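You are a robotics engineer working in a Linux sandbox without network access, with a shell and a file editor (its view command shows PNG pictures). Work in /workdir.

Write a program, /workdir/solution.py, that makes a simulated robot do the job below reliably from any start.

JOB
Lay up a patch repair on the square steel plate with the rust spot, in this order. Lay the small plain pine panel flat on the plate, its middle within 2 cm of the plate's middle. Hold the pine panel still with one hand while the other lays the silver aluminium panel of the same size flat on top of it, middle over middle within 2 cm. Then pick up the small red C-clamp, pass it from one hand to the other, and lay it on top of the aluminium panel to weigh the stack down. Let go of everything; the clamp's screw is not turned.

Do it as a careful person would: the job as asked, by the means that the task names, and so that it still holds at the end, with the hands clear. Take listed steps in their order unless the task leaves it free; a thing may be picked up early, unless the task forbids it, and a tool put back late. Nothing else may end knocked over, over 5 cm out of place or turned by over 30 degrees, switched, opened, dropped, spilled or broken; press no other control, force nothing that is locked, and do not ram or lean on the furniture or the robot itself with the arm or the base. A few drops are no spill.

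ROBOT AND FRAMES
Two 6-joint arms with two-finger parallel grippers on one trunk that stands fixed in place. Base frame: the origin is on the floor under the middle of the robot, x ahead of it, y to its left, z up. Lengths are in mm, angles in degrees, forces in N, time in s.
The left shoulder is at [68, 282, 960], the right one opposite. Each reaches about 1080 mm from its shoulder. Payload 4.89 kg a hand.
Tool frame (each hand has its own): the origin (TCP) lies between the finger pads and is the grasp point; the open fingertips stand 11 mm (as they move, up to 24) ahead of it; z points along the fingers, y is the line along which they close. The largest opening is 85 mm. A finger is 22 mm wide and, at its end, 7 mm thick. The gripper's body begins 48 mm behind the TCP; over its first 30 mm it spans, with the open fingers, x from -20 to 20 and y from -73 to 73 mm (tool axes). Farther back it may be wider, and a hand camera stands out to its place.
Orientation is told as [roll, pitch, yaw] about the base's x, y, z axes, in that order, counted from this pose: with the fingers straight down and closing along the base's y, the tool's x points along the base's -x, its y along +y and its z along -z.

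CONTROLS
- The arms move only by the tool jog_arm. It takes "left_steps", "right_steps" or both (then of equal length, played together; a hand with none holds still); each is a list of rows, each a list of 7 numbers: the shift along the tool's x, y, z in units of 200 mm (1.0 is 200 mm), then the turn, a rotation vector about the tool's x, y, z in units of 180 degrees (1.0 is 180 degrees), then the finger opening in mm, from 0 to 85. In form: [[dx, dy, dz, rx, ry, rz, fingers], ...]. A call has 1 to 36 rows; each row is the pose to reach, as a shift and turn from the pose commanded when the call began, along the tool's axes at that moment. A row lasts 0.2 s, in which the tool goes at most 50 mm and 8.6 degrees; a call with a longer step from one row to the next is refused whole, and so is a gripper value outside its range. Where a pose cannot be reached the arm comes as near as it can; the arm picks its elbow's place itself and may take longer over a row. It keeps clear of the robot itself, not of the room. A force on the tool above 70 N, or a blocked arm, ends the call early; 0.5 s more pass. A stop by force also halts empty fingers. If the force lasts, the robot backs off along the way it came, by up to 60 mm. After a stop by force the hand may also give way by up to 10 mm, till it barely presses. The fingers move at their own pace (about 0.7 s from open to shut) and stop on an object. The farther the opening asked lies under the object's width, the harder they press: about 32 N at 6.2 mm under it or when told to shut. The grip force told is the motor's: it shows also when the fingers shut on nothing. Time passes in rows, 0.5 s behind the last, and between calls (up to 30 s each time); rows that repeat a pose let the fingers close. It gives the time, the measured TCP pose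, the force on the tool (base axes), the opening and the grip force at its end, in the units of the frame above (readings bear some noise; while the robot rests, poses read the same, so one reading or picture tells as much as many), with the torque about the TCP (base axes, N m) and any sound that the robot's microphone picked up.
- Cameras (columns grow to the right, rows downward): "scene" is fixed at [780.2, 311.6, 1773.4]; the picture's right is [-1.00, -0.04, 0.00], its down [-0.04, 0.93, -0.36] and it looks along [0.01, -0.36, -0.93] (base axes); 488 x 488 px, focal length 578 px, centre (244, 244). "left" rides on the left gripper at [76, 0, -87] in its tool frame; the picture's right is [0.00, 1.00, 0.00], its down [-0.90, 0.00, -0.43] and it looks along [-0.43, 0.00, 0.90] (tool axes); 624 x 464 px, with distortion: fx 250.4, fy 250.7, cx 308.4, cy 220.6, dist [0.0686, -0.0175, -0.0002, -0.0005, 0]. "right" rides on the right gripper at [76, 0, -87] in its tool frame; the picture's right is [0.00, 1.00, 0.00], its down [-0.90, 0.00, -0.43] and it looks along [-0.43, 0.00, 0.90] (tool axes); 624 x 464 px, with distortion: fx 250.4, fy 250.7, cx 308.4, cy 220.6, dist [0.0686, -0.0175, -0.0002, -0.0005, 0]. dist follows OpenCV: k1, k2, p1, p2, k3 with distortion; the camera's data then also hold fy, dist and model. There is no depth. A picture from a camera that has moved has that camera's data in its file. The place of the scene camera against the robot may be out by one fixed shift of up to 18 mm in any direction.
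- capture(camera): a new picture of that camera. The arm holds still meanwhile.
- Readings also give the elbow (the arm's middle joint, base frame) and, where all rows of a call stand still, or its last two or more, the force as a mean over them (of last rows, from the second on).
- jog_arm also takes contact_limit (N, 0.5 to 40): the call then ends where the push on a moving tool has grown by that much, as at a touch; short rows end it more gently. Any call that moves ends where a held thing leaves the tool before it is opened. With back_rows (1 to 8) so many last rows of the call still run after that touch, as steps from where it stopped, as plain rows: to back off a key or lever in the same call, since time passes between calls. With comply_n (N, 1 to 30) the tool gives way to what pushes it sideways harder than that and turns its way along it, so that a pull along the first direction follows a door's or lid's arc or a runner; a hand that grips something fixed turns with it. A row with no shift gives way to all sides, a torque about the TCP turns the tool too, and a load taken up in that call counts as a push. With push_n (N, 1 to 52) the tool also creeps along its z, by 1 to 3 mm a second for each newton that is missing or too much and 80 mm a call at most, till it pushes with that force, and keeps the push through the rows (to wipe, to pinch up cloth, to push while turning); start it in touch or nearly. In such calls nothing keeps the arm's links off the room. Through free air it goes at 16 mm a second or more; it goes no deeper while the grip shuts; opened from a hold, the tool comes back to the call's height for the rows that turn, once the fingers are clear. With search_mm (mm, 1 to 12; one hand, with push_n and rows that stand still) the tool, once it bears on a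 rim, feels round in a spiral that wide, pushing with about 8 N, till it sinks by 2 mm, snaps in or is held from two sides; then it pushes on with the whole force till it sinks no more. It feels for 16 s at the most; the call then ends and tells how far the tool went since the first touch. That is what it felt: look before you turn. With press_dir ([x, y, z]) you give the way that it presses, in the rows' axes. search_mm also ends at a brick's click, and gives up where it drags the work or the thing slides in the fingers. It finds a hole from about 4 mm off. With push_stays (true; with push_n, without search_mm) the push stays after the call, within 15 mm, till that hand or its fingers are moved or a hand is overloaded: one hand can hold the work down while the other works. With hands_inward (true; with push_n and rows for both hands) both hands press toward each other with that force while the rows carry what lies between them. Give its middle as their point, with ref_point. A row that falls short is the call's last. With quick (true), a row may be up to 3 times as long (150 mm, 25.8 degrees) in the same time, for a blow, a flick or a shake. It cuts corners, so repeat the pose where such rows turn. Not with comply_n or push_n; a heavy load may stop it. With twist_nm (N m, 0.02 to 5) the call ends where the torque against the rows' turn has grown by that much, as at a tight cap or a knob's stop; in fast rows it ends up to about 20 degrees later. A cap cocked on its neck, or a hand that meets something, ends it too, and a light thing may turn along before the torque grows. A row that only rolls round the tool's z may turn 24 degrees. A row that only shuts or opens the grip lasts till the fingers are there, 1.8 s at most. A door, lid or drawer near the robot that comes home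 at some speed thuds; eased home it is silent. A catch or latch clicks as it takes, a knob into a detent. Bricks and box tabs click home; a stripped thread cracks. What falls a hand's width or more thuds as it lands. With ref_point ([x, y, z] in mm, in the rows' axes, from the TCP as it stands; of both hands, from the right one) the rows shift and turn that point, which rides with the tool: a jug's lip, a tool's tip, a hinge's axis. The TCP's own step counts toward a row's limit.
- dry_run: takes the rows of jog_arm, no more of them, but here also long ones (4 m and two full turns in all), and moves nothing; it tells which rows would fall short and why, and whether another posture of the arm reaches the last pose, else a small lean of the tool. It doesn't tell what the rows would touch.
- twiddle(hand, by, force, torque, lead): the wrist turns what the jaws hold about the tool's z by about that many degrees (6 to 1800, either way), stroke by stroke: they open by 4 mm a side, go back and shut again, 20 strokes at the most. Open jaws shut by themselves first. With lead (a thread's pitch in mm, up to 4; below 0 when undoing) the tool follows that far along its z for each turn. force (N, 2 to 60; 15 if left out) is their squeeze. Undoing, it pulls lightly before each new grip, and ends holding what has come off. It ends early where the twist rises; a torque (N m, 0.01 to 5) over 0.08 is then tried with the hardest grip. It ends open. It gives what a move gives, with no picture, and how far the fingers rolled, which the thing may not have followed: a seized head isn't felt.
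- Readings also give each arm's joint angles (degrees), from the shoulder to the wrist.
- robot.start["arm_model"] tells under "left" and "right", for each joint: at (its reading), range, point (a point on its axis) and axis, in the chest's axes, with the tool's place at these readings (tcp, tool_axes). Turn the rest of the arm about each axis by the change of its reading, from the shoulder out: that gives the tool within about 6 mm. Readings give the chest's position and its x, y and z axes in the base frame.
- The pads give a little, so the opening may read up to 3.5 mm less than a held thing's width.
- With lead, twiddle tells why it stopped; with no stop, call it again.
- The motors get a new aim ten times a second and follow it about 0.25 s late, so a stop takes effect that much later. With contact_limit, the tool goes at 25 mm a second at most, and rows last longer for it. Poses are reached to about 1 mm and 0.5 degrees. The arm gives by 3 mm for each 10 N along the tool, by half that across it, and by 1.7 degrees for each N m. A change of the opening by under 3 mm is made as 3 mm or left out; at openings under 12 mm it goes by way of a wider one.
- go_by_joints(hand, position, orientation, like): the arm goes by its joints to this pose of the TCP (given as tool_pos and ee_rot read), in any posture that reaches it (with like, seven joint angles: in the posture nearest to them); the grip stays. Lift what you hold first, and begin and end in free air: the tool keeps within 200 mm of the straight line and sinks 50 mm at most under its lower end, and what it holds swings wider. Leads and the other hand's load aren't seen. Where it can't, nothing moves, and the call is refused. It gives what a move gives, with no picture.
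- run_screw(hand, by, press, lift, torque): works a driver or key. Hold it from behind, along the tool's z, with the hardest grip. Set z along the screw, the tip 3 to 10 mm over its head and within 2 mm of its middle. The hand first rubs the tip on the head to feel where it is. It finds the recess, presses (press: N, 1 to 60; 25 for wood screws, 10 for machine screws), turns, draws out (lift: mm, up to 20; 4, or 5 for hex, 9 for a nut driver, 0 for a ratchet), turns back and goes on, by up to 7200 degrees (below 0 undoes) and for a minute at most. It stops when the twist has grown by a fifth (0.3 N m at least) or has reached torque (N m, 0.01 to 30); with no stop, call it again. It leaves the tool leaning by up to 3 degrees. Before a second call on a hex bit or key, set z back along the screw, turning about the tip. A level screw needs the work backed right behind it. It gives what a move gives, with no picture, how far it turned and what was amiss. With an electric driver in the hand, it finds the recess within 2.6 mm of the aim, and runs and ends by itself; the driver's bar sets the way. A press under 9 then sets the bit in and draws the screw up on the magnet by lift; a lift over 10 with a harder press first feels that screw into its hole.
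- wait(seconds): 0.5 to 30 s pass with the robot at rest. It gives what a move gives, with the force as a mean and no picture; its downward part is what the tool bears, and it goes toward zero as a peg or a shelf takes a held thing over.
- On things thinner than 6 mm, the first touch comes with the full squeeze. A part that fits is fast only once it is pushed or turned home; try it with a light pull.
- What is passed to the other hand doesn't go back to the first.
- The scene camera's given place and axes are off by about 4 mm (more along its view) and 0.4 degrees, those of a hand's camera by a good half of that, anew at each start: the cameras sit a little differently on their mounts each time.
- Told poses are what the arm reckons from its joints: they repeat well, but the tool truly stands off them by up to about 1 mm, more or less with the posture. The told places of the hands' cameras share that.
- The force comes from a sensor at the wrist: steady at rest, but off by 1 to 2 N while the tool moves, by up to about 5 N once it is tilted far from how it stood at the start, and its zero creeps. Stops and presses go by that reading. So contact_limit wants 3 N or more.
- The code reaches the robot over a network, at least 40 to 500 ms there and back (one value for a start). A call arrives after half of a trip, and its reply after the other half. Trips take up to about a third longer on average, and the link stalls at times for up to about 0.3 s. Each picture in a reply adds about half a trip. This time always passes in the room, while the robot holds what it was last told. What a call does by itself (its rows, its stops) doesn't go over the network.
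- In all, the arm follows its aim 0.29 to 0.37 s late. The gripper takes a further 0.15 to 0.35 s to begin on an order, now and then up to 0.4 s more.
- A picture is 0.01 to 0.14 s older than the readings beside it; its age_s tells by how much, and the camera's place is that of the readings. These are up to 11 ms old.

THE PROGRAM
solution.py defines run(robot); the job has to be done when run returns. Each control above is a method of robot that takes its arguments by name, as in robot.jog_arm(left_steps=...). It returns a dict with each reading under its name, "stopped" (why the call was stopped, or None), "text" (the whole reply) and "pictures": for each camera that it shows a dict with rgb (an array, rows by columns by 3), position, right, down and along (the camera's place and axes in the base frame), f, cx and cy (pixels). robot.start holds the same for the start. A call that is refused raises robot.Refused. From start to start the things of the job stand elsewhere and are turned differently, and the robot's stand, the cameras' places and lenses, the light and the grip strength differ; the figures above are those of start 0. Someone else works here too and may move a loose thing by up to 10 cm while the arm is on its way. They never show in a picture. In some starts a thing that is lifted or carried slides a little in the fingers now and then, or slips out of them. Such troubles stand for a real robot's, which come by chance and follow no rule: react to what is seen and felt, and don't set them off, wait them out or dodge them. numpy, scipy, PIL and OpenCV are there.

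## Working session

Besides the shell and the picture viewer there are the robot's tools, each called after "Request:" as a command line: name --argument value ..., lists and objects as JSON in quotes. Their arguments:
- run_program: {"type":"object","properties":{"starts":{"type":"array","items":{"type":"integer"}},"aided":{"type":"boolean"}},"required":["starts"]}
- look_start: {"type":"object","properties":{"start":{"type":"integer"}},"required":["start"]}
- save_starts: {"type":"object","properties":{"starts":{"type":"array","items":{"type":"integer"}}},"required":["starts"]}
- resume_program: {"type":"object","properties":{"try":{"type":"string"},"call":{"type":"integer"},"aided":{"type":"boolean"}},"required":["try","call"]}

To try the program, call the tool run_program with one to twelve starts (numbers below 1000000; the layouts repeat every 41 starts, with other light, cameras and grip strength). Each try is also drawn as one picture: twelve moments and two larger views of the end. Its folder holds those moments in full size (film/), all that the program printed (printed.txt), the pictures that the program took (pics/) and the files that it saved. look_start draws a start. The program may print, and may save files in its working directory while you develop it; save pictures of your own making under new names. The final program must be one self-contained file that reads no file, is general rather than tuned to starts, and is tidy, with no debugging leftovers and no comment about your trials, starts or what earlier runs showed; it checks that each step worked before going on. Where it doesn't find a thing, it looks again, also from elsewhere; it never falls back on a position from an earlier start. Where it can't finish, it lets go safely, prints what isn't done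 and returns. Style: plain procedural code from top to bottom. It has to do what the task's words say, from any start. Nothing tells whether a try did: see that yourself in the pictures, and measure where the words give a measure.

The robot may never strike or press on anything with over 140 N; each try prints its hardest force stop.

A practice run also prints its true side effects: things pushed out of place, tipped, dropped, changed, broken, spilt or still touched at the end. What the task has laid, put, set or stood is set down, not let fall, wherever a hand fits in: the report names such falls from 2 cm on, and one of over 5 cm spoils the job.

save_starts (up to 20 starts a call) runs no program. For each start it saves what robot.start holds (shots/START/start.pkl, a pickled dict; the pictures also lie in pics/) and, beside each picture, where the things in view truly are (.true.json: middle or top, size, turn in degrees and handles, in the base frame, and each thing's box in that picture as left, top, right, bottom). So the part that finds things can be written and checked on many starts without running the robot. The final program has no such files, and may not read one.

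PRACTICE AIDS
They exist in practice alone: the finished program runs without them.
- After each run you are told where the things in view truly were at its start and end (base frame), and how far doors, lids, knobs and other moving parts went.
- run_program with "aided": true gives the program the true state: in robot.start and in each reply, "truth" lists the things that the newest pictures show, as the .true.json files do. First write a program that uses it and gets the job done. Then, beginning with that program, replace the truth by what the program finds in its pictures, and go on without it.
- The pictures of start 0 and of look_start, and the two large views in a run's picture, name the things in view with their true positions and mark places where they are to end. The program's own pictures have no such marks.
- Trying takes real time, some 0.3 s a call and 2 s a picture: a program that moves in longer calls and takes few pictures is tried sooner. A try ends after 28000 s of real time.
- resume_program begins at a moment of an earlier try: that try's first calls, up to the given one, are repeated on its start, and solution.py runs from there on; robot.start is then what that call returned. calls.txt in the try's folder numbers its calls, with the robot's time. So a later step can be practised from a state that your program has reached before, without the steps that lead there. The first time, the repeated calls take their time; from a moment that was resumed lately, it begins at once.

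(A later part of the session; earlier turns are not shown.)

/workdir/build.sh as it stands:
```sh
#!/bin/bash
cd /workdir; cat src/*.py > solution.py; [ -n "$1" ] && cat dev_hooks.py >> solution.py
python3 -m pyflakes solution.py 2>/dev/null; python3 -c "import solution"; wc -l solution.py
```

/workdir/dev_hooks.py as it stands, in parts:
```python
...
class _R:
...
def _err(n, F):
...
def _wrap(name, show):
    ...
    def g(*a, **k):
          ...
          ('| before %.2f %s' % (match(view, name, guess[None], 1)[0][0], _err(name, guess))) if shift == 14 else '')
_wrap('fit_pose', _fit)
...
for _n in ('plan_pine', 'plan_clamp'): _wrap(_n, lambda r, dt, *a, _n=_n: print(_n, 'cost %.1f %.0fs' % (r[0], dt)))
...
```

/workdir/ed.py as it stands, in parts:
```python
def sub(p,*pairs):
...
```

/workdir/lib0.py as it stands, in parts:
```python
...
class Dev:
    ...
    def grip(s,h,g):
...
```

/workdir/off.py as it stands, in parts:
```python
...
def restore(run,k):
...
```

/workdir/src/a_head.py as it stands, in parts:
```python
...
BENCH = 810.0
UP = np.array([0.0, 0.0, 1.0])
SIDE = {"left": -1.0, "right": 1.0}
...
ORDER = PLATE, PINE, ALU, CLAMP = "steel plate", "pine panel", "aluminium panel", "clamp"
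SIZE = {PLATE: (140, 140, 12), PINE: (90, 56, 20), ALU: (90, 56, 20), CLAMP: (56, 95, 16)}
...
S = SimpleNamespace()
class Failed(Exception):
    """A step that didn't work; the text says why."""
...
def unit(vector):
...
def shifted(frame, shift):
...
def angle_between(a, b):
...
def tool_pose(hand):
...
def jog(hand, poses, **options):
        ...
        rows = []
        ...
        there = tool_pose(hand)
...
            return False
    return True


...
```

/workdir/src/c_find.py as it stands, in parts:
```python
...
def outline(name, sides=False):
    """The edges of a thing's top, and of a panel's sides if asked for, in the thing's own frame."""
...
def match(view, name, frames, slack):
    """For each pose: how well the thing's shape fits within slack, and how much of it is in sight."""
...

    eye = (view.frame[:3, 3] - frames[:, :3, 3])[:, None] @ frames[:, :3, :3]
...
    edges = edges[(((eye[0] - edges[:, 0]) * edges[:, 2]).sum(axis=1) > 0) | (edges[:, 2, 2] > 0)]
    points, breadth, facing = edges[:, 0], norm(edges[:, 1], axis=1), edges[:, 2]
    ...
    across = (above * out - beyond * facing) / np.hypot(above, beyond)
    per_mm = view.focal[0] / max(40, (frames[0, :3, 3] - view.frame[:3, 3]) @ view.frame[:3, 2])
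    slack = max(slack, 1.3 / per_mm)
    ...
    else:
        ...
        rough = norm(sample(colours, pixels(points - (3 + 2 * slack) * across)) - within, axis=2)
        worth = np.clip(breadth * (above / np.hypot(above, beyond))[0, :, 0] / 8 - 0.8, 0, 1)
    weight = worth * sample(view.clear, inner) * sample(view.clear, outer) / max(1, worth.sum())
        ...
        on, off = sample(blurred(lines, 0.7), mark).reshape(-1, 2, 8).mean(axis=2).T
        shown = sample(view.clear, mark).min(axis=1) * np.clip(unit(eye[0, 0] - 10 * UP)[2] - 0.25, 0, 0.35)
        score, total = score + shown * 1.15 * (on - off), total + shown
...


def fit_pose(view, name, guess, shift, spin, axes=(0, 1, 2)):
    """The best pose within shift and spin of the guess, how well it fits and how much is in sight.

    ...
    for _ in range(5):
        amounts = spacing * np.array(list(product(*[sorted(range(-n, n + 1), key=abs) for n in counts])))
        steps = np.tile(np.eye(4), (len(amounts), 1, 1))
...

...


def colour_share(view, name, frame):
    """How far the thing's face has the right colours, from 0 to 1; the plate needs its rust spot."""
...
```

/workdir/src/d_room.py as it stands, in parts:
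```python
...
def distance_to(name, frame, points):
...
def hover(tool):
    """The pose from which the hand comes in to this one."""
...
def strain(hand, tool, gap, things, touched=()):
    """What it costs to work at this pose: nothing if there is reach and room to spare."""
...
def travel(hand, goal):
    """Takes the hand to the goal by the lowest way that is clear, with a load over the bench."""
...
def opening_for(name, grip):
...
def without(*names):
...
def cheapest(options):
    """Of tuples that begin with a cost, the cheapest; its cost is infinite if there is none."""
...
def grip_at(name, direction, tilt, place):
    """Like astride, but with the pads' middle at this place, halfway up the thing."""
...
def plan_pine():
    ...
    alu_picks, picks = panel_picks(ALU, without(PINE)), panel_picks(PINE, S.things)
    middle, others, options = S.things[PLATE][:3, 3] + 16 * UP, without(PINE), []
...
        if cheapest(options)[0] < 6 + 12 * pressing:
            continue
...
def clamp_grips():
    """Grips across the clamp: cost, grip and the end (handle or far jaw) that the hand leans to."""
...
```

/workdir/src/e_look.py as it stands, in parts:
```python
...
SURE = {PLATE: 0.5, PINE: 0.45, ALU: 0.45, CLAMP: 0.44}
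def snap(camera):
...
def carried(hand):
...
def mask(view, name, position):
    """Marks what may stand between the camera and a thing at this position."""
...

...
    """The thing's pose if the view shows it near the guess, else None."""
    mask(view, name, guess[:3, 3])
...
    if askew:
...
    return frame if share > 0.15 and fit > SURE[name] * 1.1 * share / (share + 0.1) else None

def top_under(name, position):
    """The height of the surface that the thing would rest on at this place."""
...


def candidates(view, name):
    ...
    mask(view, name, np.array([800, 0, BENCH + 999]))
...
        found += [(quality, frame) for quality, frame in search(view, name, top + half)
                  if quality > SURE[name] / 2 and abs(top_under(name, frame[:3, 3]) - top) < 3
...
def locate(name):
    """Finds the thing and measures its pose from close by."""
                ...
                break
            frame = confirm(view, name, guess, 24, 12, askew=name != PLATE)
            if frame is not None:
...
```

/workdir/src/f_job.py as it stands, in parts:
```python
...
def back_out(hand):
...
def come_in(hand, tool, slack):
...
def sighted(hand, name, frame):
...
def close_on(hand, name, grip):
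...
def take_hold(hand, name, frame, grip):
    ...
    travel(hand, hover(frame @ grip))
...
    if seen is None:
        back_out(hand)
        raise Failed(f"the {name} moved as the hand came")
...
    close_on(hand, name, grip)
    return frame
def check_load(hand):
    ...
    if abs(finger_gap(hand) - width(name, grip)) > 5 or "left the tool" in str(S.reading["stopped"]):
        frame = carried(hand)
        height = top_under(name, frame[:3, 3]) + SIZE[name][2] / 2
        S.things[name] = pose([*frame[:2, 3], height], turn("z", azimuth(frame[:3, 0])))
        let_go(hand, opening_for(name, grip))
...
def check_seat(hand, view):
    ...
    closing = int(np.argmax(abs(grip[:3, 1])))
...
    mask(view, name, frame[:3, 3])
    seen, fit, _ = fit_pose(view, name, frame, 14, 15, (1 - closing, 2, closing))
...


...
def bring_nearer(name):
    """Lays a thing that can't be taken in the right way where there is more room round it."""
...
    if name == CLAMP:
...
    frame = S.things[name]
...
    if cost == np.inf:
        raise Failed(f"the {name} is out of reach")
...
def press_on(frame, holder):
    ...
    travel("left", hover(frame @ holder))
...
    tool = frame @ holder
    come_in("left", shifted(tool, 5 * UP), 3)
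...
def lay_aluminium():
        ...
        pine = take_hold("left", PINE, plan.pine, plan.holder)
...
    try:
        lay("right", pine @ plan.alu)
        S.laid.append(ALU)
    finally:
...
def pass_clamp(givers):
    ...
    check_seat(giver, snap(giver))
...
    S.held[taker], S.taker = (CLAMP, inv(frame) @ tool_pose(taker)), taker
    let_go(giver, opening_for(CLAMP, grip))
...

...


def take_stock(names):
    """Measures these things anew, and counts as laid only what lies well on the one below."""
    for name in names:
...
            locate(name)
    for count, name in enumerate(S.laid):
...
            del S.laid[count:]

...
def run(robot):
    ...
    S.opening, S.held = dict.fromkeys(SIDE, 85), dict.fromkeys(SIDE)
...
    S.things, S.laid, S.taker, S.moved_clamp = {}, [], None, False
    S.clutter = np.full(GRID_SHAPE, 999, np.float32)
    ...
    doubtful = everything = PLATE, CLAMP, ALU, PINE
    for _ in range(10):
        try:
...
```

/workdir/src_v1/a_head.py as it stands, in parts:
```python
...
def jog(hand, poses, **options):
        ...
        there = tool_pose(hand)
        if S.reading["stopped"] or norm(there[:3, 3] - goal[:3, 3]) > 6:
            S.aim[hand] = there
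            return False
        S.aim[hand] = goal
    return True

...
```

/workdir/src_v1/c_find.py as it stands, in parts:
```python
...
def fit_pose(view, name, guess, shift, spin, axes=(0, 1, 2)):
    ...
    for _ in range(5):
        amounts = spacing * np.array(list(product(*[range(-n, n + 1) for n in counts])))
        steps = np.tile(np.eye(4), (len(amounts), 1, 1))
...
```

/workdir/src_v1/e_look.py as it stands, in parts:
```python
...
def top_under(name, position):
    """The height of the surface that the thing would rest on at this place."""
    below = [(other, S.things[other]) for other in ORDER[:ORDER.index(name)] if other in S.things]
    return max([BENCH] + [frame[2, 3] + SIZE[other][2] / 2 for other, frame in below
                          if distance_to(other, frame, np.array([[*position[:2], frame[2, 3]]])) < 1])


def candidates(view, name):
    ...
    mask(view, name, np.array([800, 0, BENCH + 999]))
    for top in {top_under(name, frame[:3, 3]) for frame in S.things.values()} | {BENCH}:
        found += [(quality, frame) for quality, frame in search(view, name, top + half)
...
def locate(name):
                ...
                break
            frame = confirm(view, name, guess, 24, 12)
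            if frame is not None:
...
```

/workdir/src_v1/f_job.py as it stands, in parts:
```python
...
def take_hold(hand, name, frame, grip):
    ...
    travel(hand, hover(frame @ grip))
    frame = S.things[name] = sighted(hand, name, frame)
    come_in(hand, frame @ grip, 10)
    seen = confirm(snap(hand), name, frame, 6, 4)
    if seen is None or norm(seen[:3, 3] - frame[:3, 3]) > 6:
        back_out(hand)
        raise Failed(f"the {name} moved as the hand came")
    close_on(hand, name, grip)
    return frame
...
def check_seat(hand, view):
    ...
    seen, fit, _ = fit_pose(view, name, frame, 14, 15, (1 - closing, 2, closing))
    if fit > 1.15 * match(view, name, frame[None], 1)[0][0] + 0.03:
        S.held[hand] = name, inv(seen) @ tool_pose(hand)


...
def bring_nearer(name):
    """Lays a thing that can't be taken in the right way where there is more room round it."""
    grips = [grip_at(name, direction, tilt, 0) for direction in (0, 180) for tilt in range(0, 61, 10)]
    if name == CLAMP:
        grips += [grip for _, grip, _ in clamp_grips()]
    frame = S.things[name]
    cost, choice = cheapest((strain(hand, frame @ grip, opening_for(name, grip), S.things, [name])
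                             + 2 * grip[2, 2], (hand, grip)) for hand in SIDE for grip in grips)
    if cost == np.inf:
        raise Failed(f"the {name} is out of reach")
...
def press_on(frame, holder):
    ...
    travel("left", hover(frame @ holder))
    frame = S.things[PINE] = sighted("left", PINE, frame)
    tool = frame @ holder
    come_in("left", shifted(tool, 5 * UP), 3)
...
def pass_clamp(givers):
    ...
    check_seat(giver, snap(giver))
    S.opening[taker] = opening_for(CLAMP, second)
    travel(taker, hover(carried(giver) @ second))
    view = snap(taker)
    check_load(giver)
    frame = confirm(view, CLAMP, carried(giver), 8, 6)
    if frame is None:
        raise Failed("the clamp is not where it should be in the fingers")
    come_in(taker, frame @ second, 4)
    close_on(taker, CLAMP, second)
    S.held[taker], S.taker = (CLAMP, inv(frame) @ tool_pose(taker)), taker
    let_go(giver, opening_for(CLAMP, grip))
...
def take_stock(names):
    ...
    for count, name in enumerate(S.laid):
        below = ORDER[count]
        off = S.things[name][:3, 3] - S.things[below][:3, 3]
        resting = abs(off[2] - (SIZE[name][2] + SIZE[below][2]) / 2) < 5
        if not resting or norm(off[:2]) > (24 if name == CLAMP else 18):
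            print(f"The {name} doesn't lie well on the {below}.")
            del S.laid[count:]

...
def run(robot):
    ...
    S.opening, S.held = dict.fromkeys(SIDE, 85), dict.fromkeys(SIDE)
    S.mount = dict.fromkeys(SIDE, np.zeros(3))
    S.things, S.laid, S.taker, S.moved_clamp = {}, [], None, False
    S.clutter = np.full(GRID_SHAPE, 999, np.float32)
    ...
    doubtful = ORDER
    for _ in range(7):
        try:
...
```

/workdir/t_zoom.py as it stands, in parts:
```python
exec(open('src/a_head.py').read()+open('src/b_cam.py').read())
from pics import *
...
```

View /workdir/runs/012_start5/film.png

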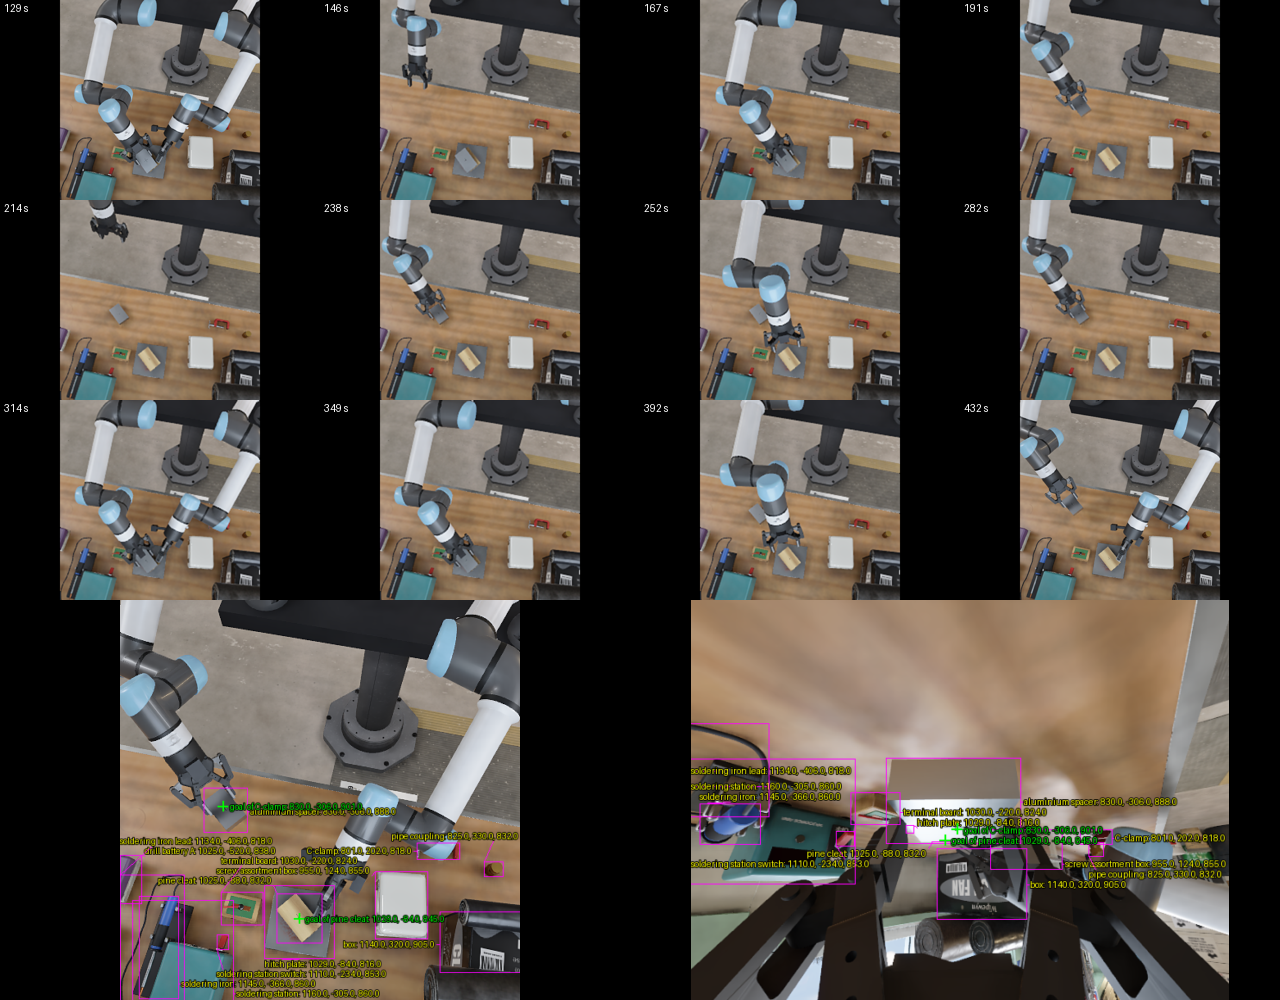

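```bash
cd /workdir
python3 - <<'E'
from ed import sub
sub('src/a_head.py','''        if S.reading["stopped"] or norm(there[:3, 3] - goal[:3, 3]) > 6:
            S.aim[hand] = there
            return False
        S.aim[hand] = goal
''','''        off = max(norm(there[:3, 3] - goal[:3, 3]), 2 * angle_between(there, goal))
        S.aim[hand] = goal if off < 1.3 else there
        if S.reading["stopped"] or off > 8:
            return False
''')
sub('src/c_find.py','''    edges, middle = outline(name, slack < 2.5), len(frames) // 2
    edges = edges[(((eye[middle] -''','''    edges = outline(name, slack < 2.5)
    edges = edges[(((eye[0] -''','frames[middle, :3, 3]','frames[0, :3, 3]','[middle, :, 0]','[0, :, 0]','eye[middle, 0]','eye[0, 0]',
'''np.array(list(product(*[range(-n, n + 1) for n in counts])))''','''np.array(list(product(*[sorted(range(-n, n + 1), key=abs) for n in counts])))''',
'''def colour_share(''','''def fit_askew(view, name, guess):
    """Like fit_pose for a thing that may lie at a slant, by ever smaller changes drawn at random."""
    random, best = np.random.default_rng(0), guess[None]
    ray = unit(guess[:3, 3] - view.frame[:3, 3]) @ guess[:3, :3]
    for slack in np.geomspace(4.5, 0.5, 16):
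        draws = random.normal(0, slack, (700, 7))
        steps = np.tile(np.eye(4), (len(draws), 1, 1))
        steps[:, :3, 3] = draws[:, :3] + 2 * draws[:, 3:4] * ray
        steps[:, :3, :3] = Rotation.from_rotvec(draws[:, 4:] * (2.5, 2, 1.3), degrees=True).as_matrix()
        frames = np.vstack([best, best[random.integers(len(best), size=len(steps))] @ steps])
        fits, shares = match(view, name, frames, slack)
        order = np.argsort(-fits)
        best = frames[order[:15]]
    return best[0], fits[order[0]], shares[order[0]]


def colour_share(''')
sub('src/e_look.py','''def confirm(view, name, guess, shift, spin, axes=(0, 1, 2)):
    """The thing's pose if the view shows it near the guess, else None."""
    mask(view, name, guess[:3, 3])
    frame, fit, share = fit_pose(view, name, guess, shift, spin, axes)
''','''def confirm(view, name, guess, shift, spin, axes=(0, 1, 2), askew=False):
    """The thing's pose if the view shows it near the guess, else None."""
    mask(view, name, guess[:3, 3])
    frame, fit, share = fit_pose(view, name, guess, shift, spin, axes)
    if askew:
        slanted = fit_askew(view, name, frame)
        if slanted[1] > max(fit + 0.06, SURE[name] + 0.06):
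            frame, fit, share = slanted
''','''    below = [(other, S.things[other]) for other in ORDER[:ORDER.index(name)] if other in S.things]
    return max([BENCH] + [frame[2, 3] + SIZE[other][2] / 2 for other, frame in below
                          if distance_to(other, frame, np.array([[*position[:2], frame[2, 3]]])) < 1])
''','''    return max([BENCH] + [frame[2, 3] + SIZE[other][2] / 2 for other, frame in without(name, CLAMP).items()
                          if frame[2, 3] < position[2] - 2
                          and distance_to(other, frame, np.array([[*position[:2], frame[2, 3]]])) < 1])
''','''{top_under(name, frame[:3, 3]) for frame in S.things.values()} | {BENCH}:''','''{top_under(name, frame[:3, 3] + 5 * UP) for frame in S.things.values()} | {BENCH}:''',
'''confirm(view, name, guess, 24, 12)''','''confirm(view, name, guess, 24, 12, askew=name != PLATE)''',
'''    for top in {top_under(name, frame[:3, 3] + 5 * UP) for frame in S.things.values()} | {BENCH}:
''','''    tops = {top_under(name, frame[:3, 3] + 5 * UP) for frame in S.things.values() if name != PLATE}
    for top in tops | {BENCH}:
''')
sub('src/d_room.py','''    middle, others, options = S.things[PLATE][:3, 3] + 16 * UP, without(PINE), []
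    for pressing, nearer in product((False, True), (0, 9)):
''','''    middle, others, options = S.things[PLATE][:3, 3] + 16 * UP, without(PINE), []
    for pressing, nearer in product((False, True), (0, 9)) if picks else ():
''')
sub('src/f_job.py','''    frame = S.things[name] = sighted(hand, name, frame)
    come_in(hand, frame @ grip, 10)
    seen = confirm(snap(hand), name, frame, 4, 3, (0, 1, 2, 2))
    if seen is None or norm(seen[:3, 3] - frame[:3, 3]) > 6:
        back_out(hand)
        raise Failed(f"the {name} moved as the hand came")
''','''    frame = sighted(hand, name, frame)
    come_in(hand, frame @ grip, 7)
    seen = confirm(snap(hand), name, frame, 6, 3, (0, 1, 2, 2))
    if seen is None:
        back_out(hand)
        raise Failed(f"the {name} moved as the hand came")
    S.bias[hand] = (seen[:3, 3] - frame[:3, 3]) @ S.aim[hand][:3, :3]
''','''    frame = carried(hand)
    mask(view, name, frame[:3, 3])
''','''    bias = S.aim[hand][:3, :3] @ S.bias[hand]
    frame = shifted(carried(hand), bias)
    mask(view, name, frame[:3, 3])
''','''    if fit > 1.15 * match(view, name, frame[None], 1)[0][0] + 0.03:
        S.held[hand] = name, inv(seen) @ tool_pose(hand)
''','''    if fit > max(SURE[name] - 0.1, match(view, name, frame[None], 1)[0][0] + 0.08):
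        S.held[hand] = name, inv(shifted(seen, -bias)) @ tool_pose(hand)
''','''    grips = [grip_at(name, direction, tilt, 0) for direction in (0, 180) for tilt in range(0, 61, 10)]
    if name == CLAMP:
        grips += [grip for _, grip, _ in clamp_grips()]
    frame = S.things[name]
    cost, choice = cheapest((strain(hand, frame @ grip, opening_for(name, grip), S.things, [name])
                             + 2 * grip[2, 2], (hand, grip)) for hand in SIDE for grip in grips)
''','''    places = (0,) if name == CLAMP else (0, -18, 18, -36, 36)
    grips = [(abs(place) / 9 + abs(tilt) / 30, grip_at(name, direction, tilt, place))
             for direction, tilt, place in product((0, 180), range(-45, 61, 15), places)]
    if name == CLAMP:
        grips += [(cost, grip) for cost, grip, _ in clamp_grips()]
    grips += [(cost + 8, shifted(grip, (SIZE[name][2] - 9) * UP)) for cost, grip in grips]
    frame = S.things[name]
    cost, choice = cheapest((cost + strain(hand, frame @ grip, opening_for(name, grip), S.things, [name]),
                             (hand, grip)) for hand in SIDE for cost, grip in grips)
''','''    frame = S.things[PINE] = sighted("left", PINE, frame)
''','''    frame = sighted("left", PINE, frame)
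''','''    try:
        lay("right", pine @ plan.alu)''','''    S.things[PINE] = pine
    try:
        lay("right", pine @ plan.alu)''','''    S.opening[taker] = opening_for(CLAMP, second)
    travel(taker, hover(carried(giver) @ second))
    view = snap(taker)
    check_load(giver)
    frame = confirm(view, CLAMP, carried(giver), 8, 6)
    if frame is None:
        raise Failed("the clamp is not where it should be in the fingers")
    come_in(taker, frame @ second, 4)
    close_on(taker, CLAMP, second)
''','''    frame = take_hold(taker, CLAMP, carried(giver), second)
''','''    for name in names:
        locate(name)
''','''    for name in names:
        if name != PINE or ALU not in S.laid or not rests_on(ALU, PINE, 40):
            locate(name)
''','''        below = ORDER[count]
        off = S.things[name][:3, 3] - S.things[below][:3, 3]
        resting = abs(off[2] - (SIZE[name][2] + SIZE[below][2]) / 2) < 5
        if not resting or norm(off[:2]) > (24 if name == CLAMP else 18):
            print(f"The {name} doesn't lie well on the {below}.")
''','''        if not rests_on(name, ORDER[count], 24 if name == CLAMP else 18):
            print(f"The {name} doesn't lie well on the {ORDER[count]}.")
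''','''def take_stock(''','''def rests_on(name, below, within):
    """Whether the thing lies flat on the other, with their middles no farther apart than this."""
    off = S.things[name][:3, 3] - S.things[below][:3, 3] - (SIZE[name][2] + SIZE[below][2]) / 2 * UP
    return abs(off[2]) < 6 and norm(off[:2]) < within and S.things[name][2, 2] > 0.98


def take_stock(''','''    S.mount = dict.fromkeys(SIDE, np.zeros(3))
''','''    S.mount, S.bias = dict.fromkeys(SIDE, np.zeros(3)), {}
''','range(7)','range(10)')
sub('dev_hooks.py',"_wrap('fit_pose', _fit)","""_wrap('fit_pose', _fit)
_wrap('fit_askew', lambda r, dt, v, n, g: r[1] > match(v, n, g[None], .5)[0][0] + .04 and print('     askew fit %.2f' % r[1], _err(n, r[0])))""")
E
./build.sh dev
```

```text
1277 solution.py
```

Request:
run_program --starts '[1,5,3]' --aided true

```text
start 1: the program ran to its end; ended at 502 s after 236 calls; force stops 0; side effects: none; picture: runs/014_start1/film.png
truly, at the start (base frame, mm): pine cleat middle [826.0, -146.0, 820.0], turned 0.0 degrees; hitch plate middle [831.0, 3.0, 816.0], turned 58.0 degrees; aluminium spacer middle [929.0, -263.0, 820.0], turned 0.0 degrees; C-clamp middle [798.0, 263.0, 818.0], turned -161.0 degrees; pipe coupling middle [825.0, 380.0, 832.0], turned -107.0 degrees; screw assortment box middle [955.0, 174.0, 855.0], turned 8.0 degrees
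truly, at the end (base frame, mm): pine cleat middle [821.0, 4.0, 832.0], turned -80.0 degrees; hitch plate middle [831.0, 3.0, 816.0], turned 58.0 degrees; aluminium spacer middle [823.0, -12.0, 852.0], turned 100.0 degrees; C-clamp middle [817.0, -6.0, 870.0], turned -169.0 degrees; pipe coupling middle [825.0, 380.0, 832.0], turned -107.0 degrees; screw assortment box middle [955.0, 174.0, 855.0], turned 8.0 degrees
truly, parts that move: soldering station switch turns from 0 (shut) to 50 (open) degrees: -0 at the start, -0 to -0 on the way, -0 at the end; grinding wheel turns from 0 (shut) to 360 (open) degrees: 0 at the start, 0 to 0 on the way, 0 at the end; grey stone grinder switch turns from 0 (shut) to 50 (open) degrees: -0 at the start, -0 to -0 on the way, -0 at the end; cell tester probe turns from 0 (shut) to 90 (open) degrees: 0.1 at the start, 0.1 to 0.1 on the way, 0.1 at the end
71 right fit24 clamp fit 0.61 sh 1.00 moved 2.0/0.0 err [-0.3 -2.1  0. ] yaw 1.5 tilt 0/0 
  #72 right fit24 alumi fit 0.54 sh 0.67 moved 1.7/0.0 err [ -4.3  58.3 -20. ] yaw 47.9 tilt 0/0 
  #73 right fit24 pine  fit 0.39 sh 0.32 moved 1.4/0.0 err [-4.9 -2.8  0. ] yaw 0.3 tilt 0/0 
     askew fit 0.46 err [  3.2   0.9 -14.6] yaw -0.1 tilt 0/20
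plan_pine cost 31.0 1s
  #74 right fit12 pine  fit 0.54 sh 0.29 moved 3.3/0.4 err [-1.8 -1.8  0. ] yaw 0.7 tilt 0/0 
  in right (az -80 tilt 0 at [833. -24. 844.]) off [-0.2  0.4 -0. ] t 465
  #75 right fit6 pine  fit 0.53 sh 0.31 moved 1.6/0.2 err [-2.  -1.9 -1.6] yaw 0.9 tilt 0/0 
  closed right pine  56.0 38.2 [1.5 0.4 1.3]
  #76 right SEAT pine  fit 0.33 sh 0.80 moved 2.3/15.2 err [-0.2 -2.1  0.6] yaw 0.3 tilt 4/15 | before 0.27 err [-0.4 -1.1  2.6] yaw 0.2 tilt 4/0
  #76 right fit12 steel fit 0.55 sh 0.46 moved 2.5/0.2 err [-1.8 -0.4  0. ] yaw 0.1 tilt 0/0 
  in right (az -80 tilt 0 at [824. -21. 852.]) off [ 0.5  0.6 -0.8] t 474
  release right [0.8 0.5 6.8] [ 0.8  0.4 -3.3] other [0.2 0.8 0.2]
  #77 right fit24 pine  fit 0.48 sh 0.58 moved 4.3/0.6 err [-5.  -1.9  0. ] yaw 0.5 tilt 0/0 
     askew fit 0.60 err [  5.9 -10.6 -21.6] yaw 5.6 tilt 0/28
The pine panel doesn't lie well on the steel plate.
plan_pine cost inf 0s
Trying again: the pine panel is out of reach.
  #78 right fit24 steel fit 0.57 sh 0.47 moved 2.6/0.3 err [ 0.2 -2.2  0. ] yaw 0.4 tilt 0/0 
  #79 right fit24 clamp fit 0.62 sh 1.00 moved 10.0/0.0 err [-0.5 -2.2  0. ] yaw 1.5 tilt 0/0 
  #80 right fit24 alumi fit 0.53 sh 0.70 moved 0.5/0.0 err [  5.2  55.3 -20. ] yaw 47.9 tilt 0/0 
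  #81 right fit24 pine  fit 0.44 sh 0.19 moved 0.6/1.0 err [  5.6 -10.9 -21.9] yaw 6.6 tilt 0/28 
     askew fit 0.51 err [  1.1 -18.3   2.1] yaw 18.4 tilt 0/55
plan_pine cost inf 0s
Trying again: the pine panel is out of reach.
  #82 right fit24 steel fit 0.58 sh 0.50 moved 0.5/0.0 err [-0.1 -1.8  0. ] yaw 0.4 tilt 0/0 
  #83 right fit24 clamp fit 0.61 sh 1.00 moved 0.3/0.0 err [-0.6 -2.4  0. ] yaw 1.5 tilt 0/0 
  #84 right fit24 alumi fit 0.53 sh 0.69 moved 0.5/0.3 err [  4.8  55.  -20. ] yaw 47.5 tilt 0/0 
  #85 right fit24 pine  fit 0.47 sh 0.20 moved 1.5/0.3 err [  5.2  -9.6 -21.4] yaw 6.2 tilt 0/28 
     askew fit 0.53 err [  4.2 -22.5  -8.7] yaw 22.1 tilt 0/60
plan_pine cost inf 0s
Trying again: the pine panel is out of reach.
Not done: the pine panel isn't laid.
Not done: the aluminium panel isn't laid.
Not done: the clamp isn't laid.
END t 502 cpu 156 pics 86

start 5: the program ran to its end; ended at 541 s after 216 calls; force stops 0; side effects: window film roll x1 was pushed out of place; shade cloth roll x1 was pushed out of place; picture: runs/014_start5/film.png
truly, at the start (base frame, mm): pine cleat middle [873.0, -198.0, 820.0], turned 0.0 degrees; hitch plate middle [1029.0, -84.0, 816.0], turned 94.0 degrees; aluminium spacer middle [743.0, -411.0, 820.0], turned 0.0 degrees; C-clamp middle [801.0, 202.0, 818.0], turned 0.0 degrees; pipe coupling middle [825.0, 330.0, 832.0], turned -107.0 degrees; screw assortment box middle [955.0, 124.0, 855.0], turned 8.0 degrees
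truly, at the end (base frame, mm): pine cleat middle [1030.0, -85.0, 832.0], turned 51.0 degrees; hitch plate middle [1029.0, -84.0, 816.0], turned 94.0 degrees; aluminium spacer middle [1045.0, -91.0, 852.0], turned 51.0 degrees; C-clamp middle [1053.0, -72.0, 870.0], turned 140.0 degrees; pipe coupling middle [804.0, 328.0, 832.0], turned -146.0 degrees
truly, parts that move: soldering station switch turns from 0 (shut) to 50 (open) degrees: -0 at the start, -0 to -0 on the way, -0 at the end; grinding wheel turns from 0 (shut) to 360 (open) degrees: 0 at the start, 0 to 0 on the way, 0 at the end; grey stone grinder switch turns from 0 (shut) to 50 (open) degrees: -0 at the start, -0 to -0 on the way, -0 at the end; coarse wire wheel turns from 0 (shut) to 360 (open) degrees: 0 at the start, 0 to 0 on the way, 0 at the end; cell tester probe turns from 0 (shut) to 90 (open) degrees: 0.1 at the start, 0.1 to 0.1 on the way, 0.1 at the end
 sh 1.00 moved 0.9/1.3 err [ 27.3 -12.4 -18.4] yaw 24.0 tilt 0/33 
  #62 left fit24 alumi fit 0.29 sh 1.00 moved 31.3/5.5 err [-127.1  406.5   60. ] yaw -78.1 tilt 0/50 
     askew fit 0.45 err [-130.8  412.6   50.5] yaw -69.5 tilt 0/73
  #64 right fit24 alumi fit 0.37 sh 1.00 moved 11.3/2.9 err [-65.9 -17.6 -20. ] yaw 40.6 tilt 0/0 
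     askew fit 0.48 err [-57.  -17.6 -24.7] yaw 50.3 tilt 0/24
  #65 right fit24 alumi fit 0.32 sh 1.00 moved 25.4/5.5 err [ 100.1 -420.4  -32. ] yaw -50.6 tilt 0/0 
  #66 right fit24 alumi fit 0.33 sh 1.00 moved 14.4/0.6 err [-68.7  23.6 -20. ] yaw 42.9 tilt 0/0 
     askew fit 0.44 err [-78.2  21.1  13.9] yaw 28.9 tilt 0/33
Trying again: the left hand was stopped on its way.
Trying again: the left hand was stopped on its way.
  #67 right fit24 steel fit 0.58 sh 0.90 moved 1.2/1.0 err [-0.7 -1.   0. ] yaw -0.8 tilt 0/0 
  #68 right fit24 clamp fit 0.61 sh 1.00 moved 0.7/1.6 err [ 27.9 -12.2 -18.6] yaw 22.1 tilt 0/33 
  #69 left fit24 alumi fit 0.38 sh 1.00 moved 9.6/10.9 err [-107.4  412.3   37.2] yaw -85.7 tilt 0/50 
     askew fit 0.62 err [-91.  407.6  24.7] yaw -88.5 tilt 0/67
  #70 right fit24 pine  fit 0.29 sh 1.00 moved 6.6/6.4 err [ -24.6 -140.5   26.6] yaw -32.0 tilt 0/57 
     askew fit 0.61 err [ -32.5 -139.8   41.1] yaw -39.8 tilt 0/58
plan_pine cost inf 0s
Trying again: the pine panel is out of reach.
  #71 right fit24 steel fit 0.64 sh 0.80 moved 1.1/1.0 err [ 0.1 -0.3  0. ] yaw 0.2 tilt 0/0 
  #72 right fit24 clamp fit 0.61 sh 1.00 moved 1.1/1.0 err [ 27.  -12.2 -18.1] yaw 23.2 tilt 0/33 
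  #73 left fit24 alumi fit 0.37 sh 1.00 moved 5.2/2.9 err [-90.4 412.5  22.9] yaw 86.9 tilt 0/67 
     askew fit 0.49 err [-95.2 410.3   9. ] yaw -78.5 tilt 0/57
  #74 left fit24 alumi fit 0.25 sh 1.00 moved 11.6/13.2 err [ 41.  150.7 -32. ] yaw -35.3 tilt 0/0 
     askew fit 0.30 err [  2.3 144.5 -12.6] yaw -43.1 tilt 0/21
Trying again: the left hand was stopped on its way.
Traceback (most recent call last):
  File "solution.py", line 1274, in run
    try: _run(_R(robot))
         ~~~~^^^^^^^^^^^
  File "solution.py", line 1220, in run
    park(hand)
    ~~~~^^^^^^
  File "solution.py", line 600, in park
    travel(hand, pose([590, -340 * SIDE[hand], 1060], pointing(0, 0)))
    ~~~~~~^^^^^^^^^^^^^^^^^^^^^^^^^^^^^^^^^^^^^^^^^^^^^^^^^^^^^^^^^^^^
  File "solution.py", line 594, in travel
    raise Failed(f"the {hand} hand was stopped on its way")
<run_path>.Failed: the left hand was stopped on its way

END t 541 cpu 140 pics 76

start 3: the program ran to its end; ended at 528 s after 207 calls; force stops 1, the hardest at 71 N; side effects: blank tipped; shade cloth roll x1 was pushed out of place; blank is still touched; picture: runs/014_start3/film.png
truly, at the start (base frame, mm): pine cleat middle [780.0, -230.0, 820.0], turned 0.0 degrees; hitch plate middle [882.0, -80.0, 816.0], turned -167.0 degrees; aluminium spacer middle [745.0, -339.0, 820.0], turned 0.0 degrees; C-clamp middle [734.0, 43.0, 818.0], turned -16.0 degrees; screw assortment box middle [955.0, 174.0, 855.0], turned 8.0 degrees; pipe coupling middle [825.0, 380.0, 832.0], turned -107.0 degrees
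truly, at the end (base frame, mm): pine cleat middle [840.0, -290.0, 955.0], turned -135.0 degrees; hitch plate middle [882.0, -80.0, 816.0], turned -167.0 degrees; aluminium spacer middle [827.0, -240.0, 838.0], turned 13.0 degrees; C-clamp middle [734.0, 43.0, 818.0], turned -16.0 degrees; terminal board middle [1030.0, -170.0, 824.0], turned -90.0 degrees; soldering iron middle [1145.0, -316.0, 860.0], turned -90.0 degrees; drill battery A middle [1025.0, -470.0, 838.0], turned -90.0 degrees; soldering station switch middle [1110.0, -184.0, 853.0], turned to -0.0 degrees (shut 0.0, open 50.0); soldering iron lead middle [1134.0, -356.0, 818.0]; drill battery B middle [1025.0, -565.0, 838.0], turned -90.0 degrees; soldering station middle [1160.0, -255.0, 860.0], turned 0.0 degrees; drill battery charger middle [1200.0, -500.0, 839.0], turned 0.0 degrees; battery cell middle [1000.0, -685.0, 840.0], turned -90.0 degrees; screw assortment box middle [955.0, 174.0, 855.0], turned 8.0 degrees
truly, parts that move: soldering station switch turns from 0 (shut) to 50 (open) degrees: -0 at the start, -0 to -0 on the way, -0 at the end; cell tester probe turns from 0 (shut) to 90 (open) degrees: 0.1 at the start, 0.1 to 0.1 on the way, 0.1 at the end
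.8 err [  30.4 -171.3  -18. ] yaw -14.4 tilt 90/0 
  #56 left fit24 alumi fit 0.35 sh 1.00 moved 14.2/6.8 err [-158.8  305.4  -18. ] yaw -6.8 tilt 90/0 
  #57 left fit24 alumi fit 0.37 sh 1.00 moved 16.3/6.8 err [-198.  302.  -18.] yaw -5.4 tilt 90/0 
     askew fit 0.42 err [-202.1  301.9  -18.8] yaw -9.1 tilt 90/23
  #58 right fit24 alumi fit 0.36 sh 1.00 moved 10.2/1.3 err [ 16.2 130.6  -6. ] yaw -89.9 tilt 90/0 
     askew fit 0.44 err [ 11.6 133.2  24.5] yaw -83.8 tilt 90/28
  #59 right fit24 alumi fit 0.40 sh 1.00 moved 4.2/1.0 err [ 74.2 127.7  -6. ] yaw -0.7 tilt 90/0 
  #60 right fit24 alumi fit 0.28 sh 1.00 moved 15.1/1.3 err [-78.  229.6 -18. ] yaw -14.3 tilt 90/0 
     askew fit 0.38 err [-90.7 236.6 -13.2] yaw -30.0 tilt 90/53
  #61 right fit24 alumi fit 0.63 sh 1.00 moved 36.5/12.9 err [ 54.4 159.2  -6. ] yaw -13.5 tilt 90/0 
  #62 right fit24 pine  fit 0.65 sh 1.00 moved 1.5/0.0 err [ 0.7 -1.   0. ] yaw -0.6 tilt 0/0 
  #63 right fit12 alumi fit 0.70 sh 1.00 moved 1.0/0.2 err [ 53.5 158.9  -6. ] yaw -13.3 tilt 90/0 
  in right (az 0 tilt -10 at [890. -81. 846.]) off [ 0.3 -1.   0.9] t 467
  #64 right fit6 alumi fit 0.73 sh 0.94 moved 2.6/0.0 err [ 52.9 159.1  -8.5] yaw -13.3 tilt 90/0 
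  closed right alumi 56.0 34.6 [-1.9 -0.1  3.3]
  #65 left fit12 pine  fit 0.26 sh 1.00 moved 15.9/11.4 err [ 47.5 191.5 -66. ] yaw -34.1 tilt 1/0 
Trying again: the pine panel is not where it was.
  #66 right SEAT alumi fit 0.39 sh 0.79 moved 6.2/8.4 err [ 17.4 -45.8  64.1] yaw 31.6 tilt 90/9 | before 0.45 err [ 16.  -47.2  58.2] yaw 31.6 tilt 90/0
Trying again: something was in the right hand's way.
  #67 right SEAT alumi fit 0.48 sh 0.82 moved 1.9/0.8 err [ 15.2 -47.6  57.6] yaw 31.6 tilt 90/1 | before 0.51 err [ 16.  -46.8  59.1] yaw 31.6 tilt 90/0
Trying again: something was in the right hand's way.
  #68 right SEAT alumi fit 0.43 sh 0.83 moved 2.2/1.1 err [ 14.5 -47.6  57.1] yaw 31.5 tilt 90/1 | before 0.43 err [ 15.6 -46.4  58.6] yaw 31.6 tilt 90/0
Trying again: something was in the right hand's way.
  #69 right SEAT alumi fit 0.43 sh 0.84 moved 3.0/1.3 err [ 13.8 -48.   56.6] yaw 31.6 tilt 90/1 | before 0.41 err [ 15.3 -46.5  58.8] yaw 31.6 tilt 90/0
Trying again: something was in the right hand's way.
  #70 right SEAT alumi fit 0.41 sh 0.78 moved 6.1/8.6 err [ 17.2 -46.2  64.9] yaw 31.6 tilt 90/9 | before 0.45 err [ 16.  -47.4  59. ] yaw 31.6 tilt 90/0
Not done: the aluminium panel isn't laid.
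Not done: the clamp isn't laid.
END t 528 cpu 178 pics 71
```

```bash
cd /workdir && cat > lg.sh <<'E'
#!/bin/bash
# lg.sh run from to : compact log
sed -n "${2:-1},${3:-999}p" /workdir/runs/$1*/printed.txt | sed -e 's/ tilt 0\/0//g; s/  */ /g; s/\[ /[/g; s/ \]/]/g; s/ sh 1.00//; s/the commanded pose is now the measured one//' | cut -c1-150
E
chmod +x lg.sh; ./lg.sh 014_start1 7 200 | grep -v 'fit24 [a-z]* fit 0.[567]. moved [0-3]\.' | head -90
```

```text
plan_pine cost 0.7 1s
 #13 right fit12 pine fit 0.62 moved 0.5/0.0 err [0.4 -1.4 0.] yaw 0.2 
 in right (az -179 tilt -9 at [829. -147. 834.]) off [-0. 0.1 -0.] t 59
 #14 right fit6 pine fit 0.65 sh 0.96 moved 1.5/0.2 err [0.8 -1. -1.4] yaw 0.3 
 closed right pine 56.0 37.3 [-1.2 0.4 1.5]
 STOP 65 stopped in row 12 (right hand): the held thing left the tool;  85.1 46.4
 release right [0. 0. 78.6] [0.2 -0.2 -1.4] other [-0.5 0.5 0.]
Trying again: the pine panel slipped out of the right hand.
 #15 right fit24 steel fit 0.65 sh 0.93 moved 0.3/0.3 err [0.7 -1.8 0.] yaw 0.5 
 #18 right fit24 pine fit 0.61 moved 11.2/4.5 err [1.1 -1.7 0.] yaw 0.6 
plan_pine cost 0.7 1s
 #19 right fit12 pine fit 0.65 moved 2.4/0.2 err [-1.3 -1.2 0.] yaw 0.4 
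 in right (az 104 tilt -9 at [831. -21. 846.]) off [0.2 -0.7 0.3] t 99
 #20 right fit6 pine fit 0.67 sh 0.96 moved 1.6/0.2 err [-1.2 -1.3 -1.6] yaw 0.6 
 closed right pine 56.0 37.7 [0.2 0. -0.7]
 #21 right SEAT pine fit 0.35 sh 0.80 moved 2.6/2.3 err [0.7 -2.1 -3.5] yaw -0.1 tilt 0/2 | before 0.36 err [0.4 -0.5 -1.5] yaw -0.1
 #21 right fit12 steel fit 0.66 sh 0.68 moved 2.1/0.2 err [-1.4 -1.3 0.] yaw 0.3 
 in right (az 101 tilt -10 at [830. -1. 854.]) off [0. -0.5 0.5] t 109
 release right [0.5 -0.5 0.1] [-0.3 -0.2 0.1] other [0. 0.1 0.]
 #23 right fit12 alumi fit 0.64 moved 0.9/0.0 err [0.1 -1.2 0.] yaw 0.4 
 in right (az 0 tilt 9 at [927. -264. 834.]) off [-0.2 0.2 -0.1] t 129
 #24 right fit6 alumi fit 0.69 sh 0.90 moved 1.4/0.0 err [0.8 -1. -1.1] yaw 0.4 
 closed right alumi 56.0 40.7 [0.6 -0.4 0.]
 #25 left fit12 pine fit 0.63 moved 0.8/0.2 err [0.3 -1.2 0.] yaw 0.3 
 in left (az -79 tilt 34 at [821. 52. 847.]) off [0.7 0.2 0.3] t 142
 #26 left fit6 pine fit 0.52 moved 1.8/0.0 err [0.5 -2.9 -0.2] yaw 0.3 
 closed left pine 56.0 37.4 [-0.6 -1.4 -0.4]
 #27 right SEAT alumi fit 0.64 sh 0.79 moved 1.9/0.4 err [-0.5 2.2 -1.7] yaw -0.0 | before 0.52 err [-0.2 0.3 -1.6] yaw -0.0
 in right (az 100 tilt 9 at [833. -16. 874.]) off [-0.3 -0.9 3.5] t 153
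 release right [-0.2 -1. 11.5] [0.1 -0.1 -2.8] other [-0.8 -1.2 -0.8]
 #28 right fit24 alumi fit 0.58 moved 4.3/0.6 err [1.4 -1.2 0.] yaw 1.0 
plan_clamp cost 1.9 0s
 #29 left fit12 clamp fit 0.64 moved 1.3/0.8 err [0.3 -1.6 0.] yaw -1.3 
 in left (az -72 tilt 30 at [803. 271. 837.]) off [0.1 -0.5 -0.1] t 183
 #30 left fit6 clamp fit 0.51 moved 1.3/1.9 err [-0.1 -0.8 1.] yaw 0.6 
 closed left clamp 40.3 37.2 [-0.7 -1.4 -0.6]
 #31 left SEAT clamp fit 0.49 sh 0.89 moved 5.4/3.9 err [1.5 -3.3 -0.7] yaw -0.1 tilt 4/4 | before 0.16 err [0.3 -1.3 4.2] yaw -0.1 tilt 4/0
 #32 right fit12 clamp fit 0.68 sh 0.89 moved 6.0/0.9 err [-1.4 1.5 -0.3] yaw -1.0 tilt 4/4 
 in right (az 118 tilt 34 at [829. -275. 896.]) off [0.1 0.4 -0.2] t 202
 #33 right fit6 clamp fit 0.57 sh 0.86 moved 2.4/1.5 err [1.9 1.6 0.5] yaw -2.5 tilt 4/4 
 closed right clamp 40.6 40.4 [-0.5 -1. -1.5]
 #34 right SEAT clamp fit 0.50 sh 0.89 moved 0.5/0.2 err [2. 0.8 0.1] yaw -1.1 tilt 1/1 | before 0.51 err [1.9 1.3 0.1] yaw -1.1 tilt 1/0
 #34 right fit12 alumi fit 0.57 moved 2.5/0.4 err [1. 1.3 0.] yaw 0.6 
 in right (az 100 tilt 29 at [842. -53. 897.]) off [0.4 0.4 -0.3] t 220
 release right [0.2 0.5 -0.1] [0.5 -0.7 0.6] other [0.1 0.6 -0.2]
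 #35 right fit24 steel fit 0.63 sh 0.76 moved 1.6/0.0 err [0.1 -1.7 0.] yaw 0.3 
 #37 right fit24 alumi fit 0.25 sh 0.23 moved 10.9/1.3 err [-9.6 3.5 0.] yaw 1.9 
 askew fit 0.30 err [-17.2 4.7 33.5] yaw 6.8 tilt 0/21
 #38 right fit24 alumi fit 0.55 sh 0.66 moved 4.5/0.3 err [-4.4 58.2 -20.] yaw 48.2 
 #39 right fit24 pine fit 0.28 sh 0.32 moved 13.8/14.1 err [-10.3 -11.2 0.] yaw -12.8 
 askew fit 0.45 err [0.2 -0.2 -8.3] yaw 0.5 tilt 0/15
 #40 right fit24 pine fit 0.31 moved 13.9/14.5 err [201.8 -176.5 -12.] yaw -89.9 
 askew fit 0.37 err [196.6 -171.5 8.] yaw 82.2 tilt 0/44
 #42 right fit24 pine fit 0.30 moved 12.4/3.2 err [-82.3 -7.2 -12.] yaw 84.2 
 #43 right fit24 pine fit 0.29 moved 21.9/6.4 err [182.5 -180.5 -12.] yaw -2.3 
 askew fit 0.44 err [213.5 -179.3 -61.] yaw -15.8 tilt 0/14
 #44 right fit24 pine fit 0.14 moved 24.8/8.0 err [119.2 -24.8 -12.] yaw 89.0 
 #45 right fit24 pine fit 0.30 moved 21.7/0.3 err [183.2 -189.3 -12.] yaw -7.8 
 askew fit 0.41 err [201.5 -179.6 -39.8] yaw -21.6 tilt 0/21
 #46 right fit24 pine fit 0.21 moved 26.1/0.3 err [-95.6 -230.6 -12.] yaw 81.3 
 #47 right fit24 pine fit 0.37 moved 24.5/1.0 err [367.7 -388.6 -12.] yaw -6.0 
 askew fit 0.43 err [351.5 -386. 3.1] yaw 0.9 tilt 0/22
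 #48 right fit24 pine fit 0.19 moved 20.7/1.3 err [126.2 -201.5 -12.] yaw 79.7 
 askew fit 0.49 err [149.8 -185.6 7.3] yaw 85.7 tilt 0/47
 #49 left fit24 pine fit 0.26 moved 26.1/2.6 err [-83.5 240.9 -12.] yaw 78.4 
 #50 left fit24 pine fit 0.42 sh 0.38 moved 14.9/1.9 err [-6. -1.9 0.] yaw 0.3 
 askew fit 0.49 err [-1.3 -0.3 -1.9] yaw 0.8 tilt 0/22
The aluminium panel doesn't lie well on the pine panel.
Trying again: both hands can't get at the pine panel as it lies.
 #51 left fit24 steel fit 0.59 sh 0.46 moved 1.8/0.3 err [-0.3 0. 0.] yaw -0.0 
 askew fit 0.67 err [-4.7 -2. 8.4] yaw 3.8 tilt 0/14
 #53 left fit24 alumi fit 0.55 sh 0.67 moved 1.8/0.3 err [-5.1 59.9 -20.] yaw 47.9 
 #54 left fit24 pine fit 0.38 sh 0.39 moved 1.3/1.3 err [-7.2 -1.3 0.] yaw 1.6 
 askew fit 0.44 err [-0.1 1.1 -8.] yaw -2.6 tilt 0/16
 #55 right fit24 pine fit 0.27 moved 2.6/1.0 err [182.9 -159.6 -12.] yaw -5.5 
 askew fit 0.37 err [202.5 -162.2 -38.6] yaw -15.4 tilt 0/9
 #57 right fit24 pine fit 0.30 moved 13.1/4.2 err [-82.9 -7.6 -12.] yaw 85.2 
 #58 right fit24 pine fit 0.27 moved 25.7/11.2 err [182.8 -186. -12.] yaw -18.8 
 askew fit 0.41 err [208.6 -179.1 -54.3] yaw -16.6 tilt 0/17
 #59 right fit24 pine fit 0.16 moved 14.3/19.0 err [124.8 -15.6 -12.] yaw 62.0 
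 #60 right fit24 pine fit 0.28 moved 4.5/1.3 err [182.3 -159.2 -12.] yaw -7.2 
 askew fit 0.43 err [202.6 -176.2 -39.] yaw -6.7 tilt 0/5
 #61 right fit24 pine fit 0.20 moved 26.5/0.0 err [-95.4 -232.3 -12.] yaw 81.0 
 #62 right fit24 pine fit 0.20 moved 21.3/1.9 err [127. -200.8 -12.] yaw 82.9 
 askew fit 0.48 err [139. -196.1 27.4] yaw 88.2 tilt 0/53
 #63 left fit24 pine fit 0.25 moved 26.4/3.2 err [-83.4 241.3 -12.] yaw 84.2 
 #64 right fit24 pine fit 0.27 moved 33.8/1.3 err [183. -162.4 -12.] yaw 84.5 
 askew fit 0.38 err [171. -171.2 2.8] yaw 77.6 tilt 0/14
 #65 left fit24 pine fit 0.26 moved 22.0/5.5 err [108.3 225.5 -12.] yaw 75.5 
 askew fit 0.40 err [96.2 228.8 -13.9] yaw -86.9 tilt 0/54
```

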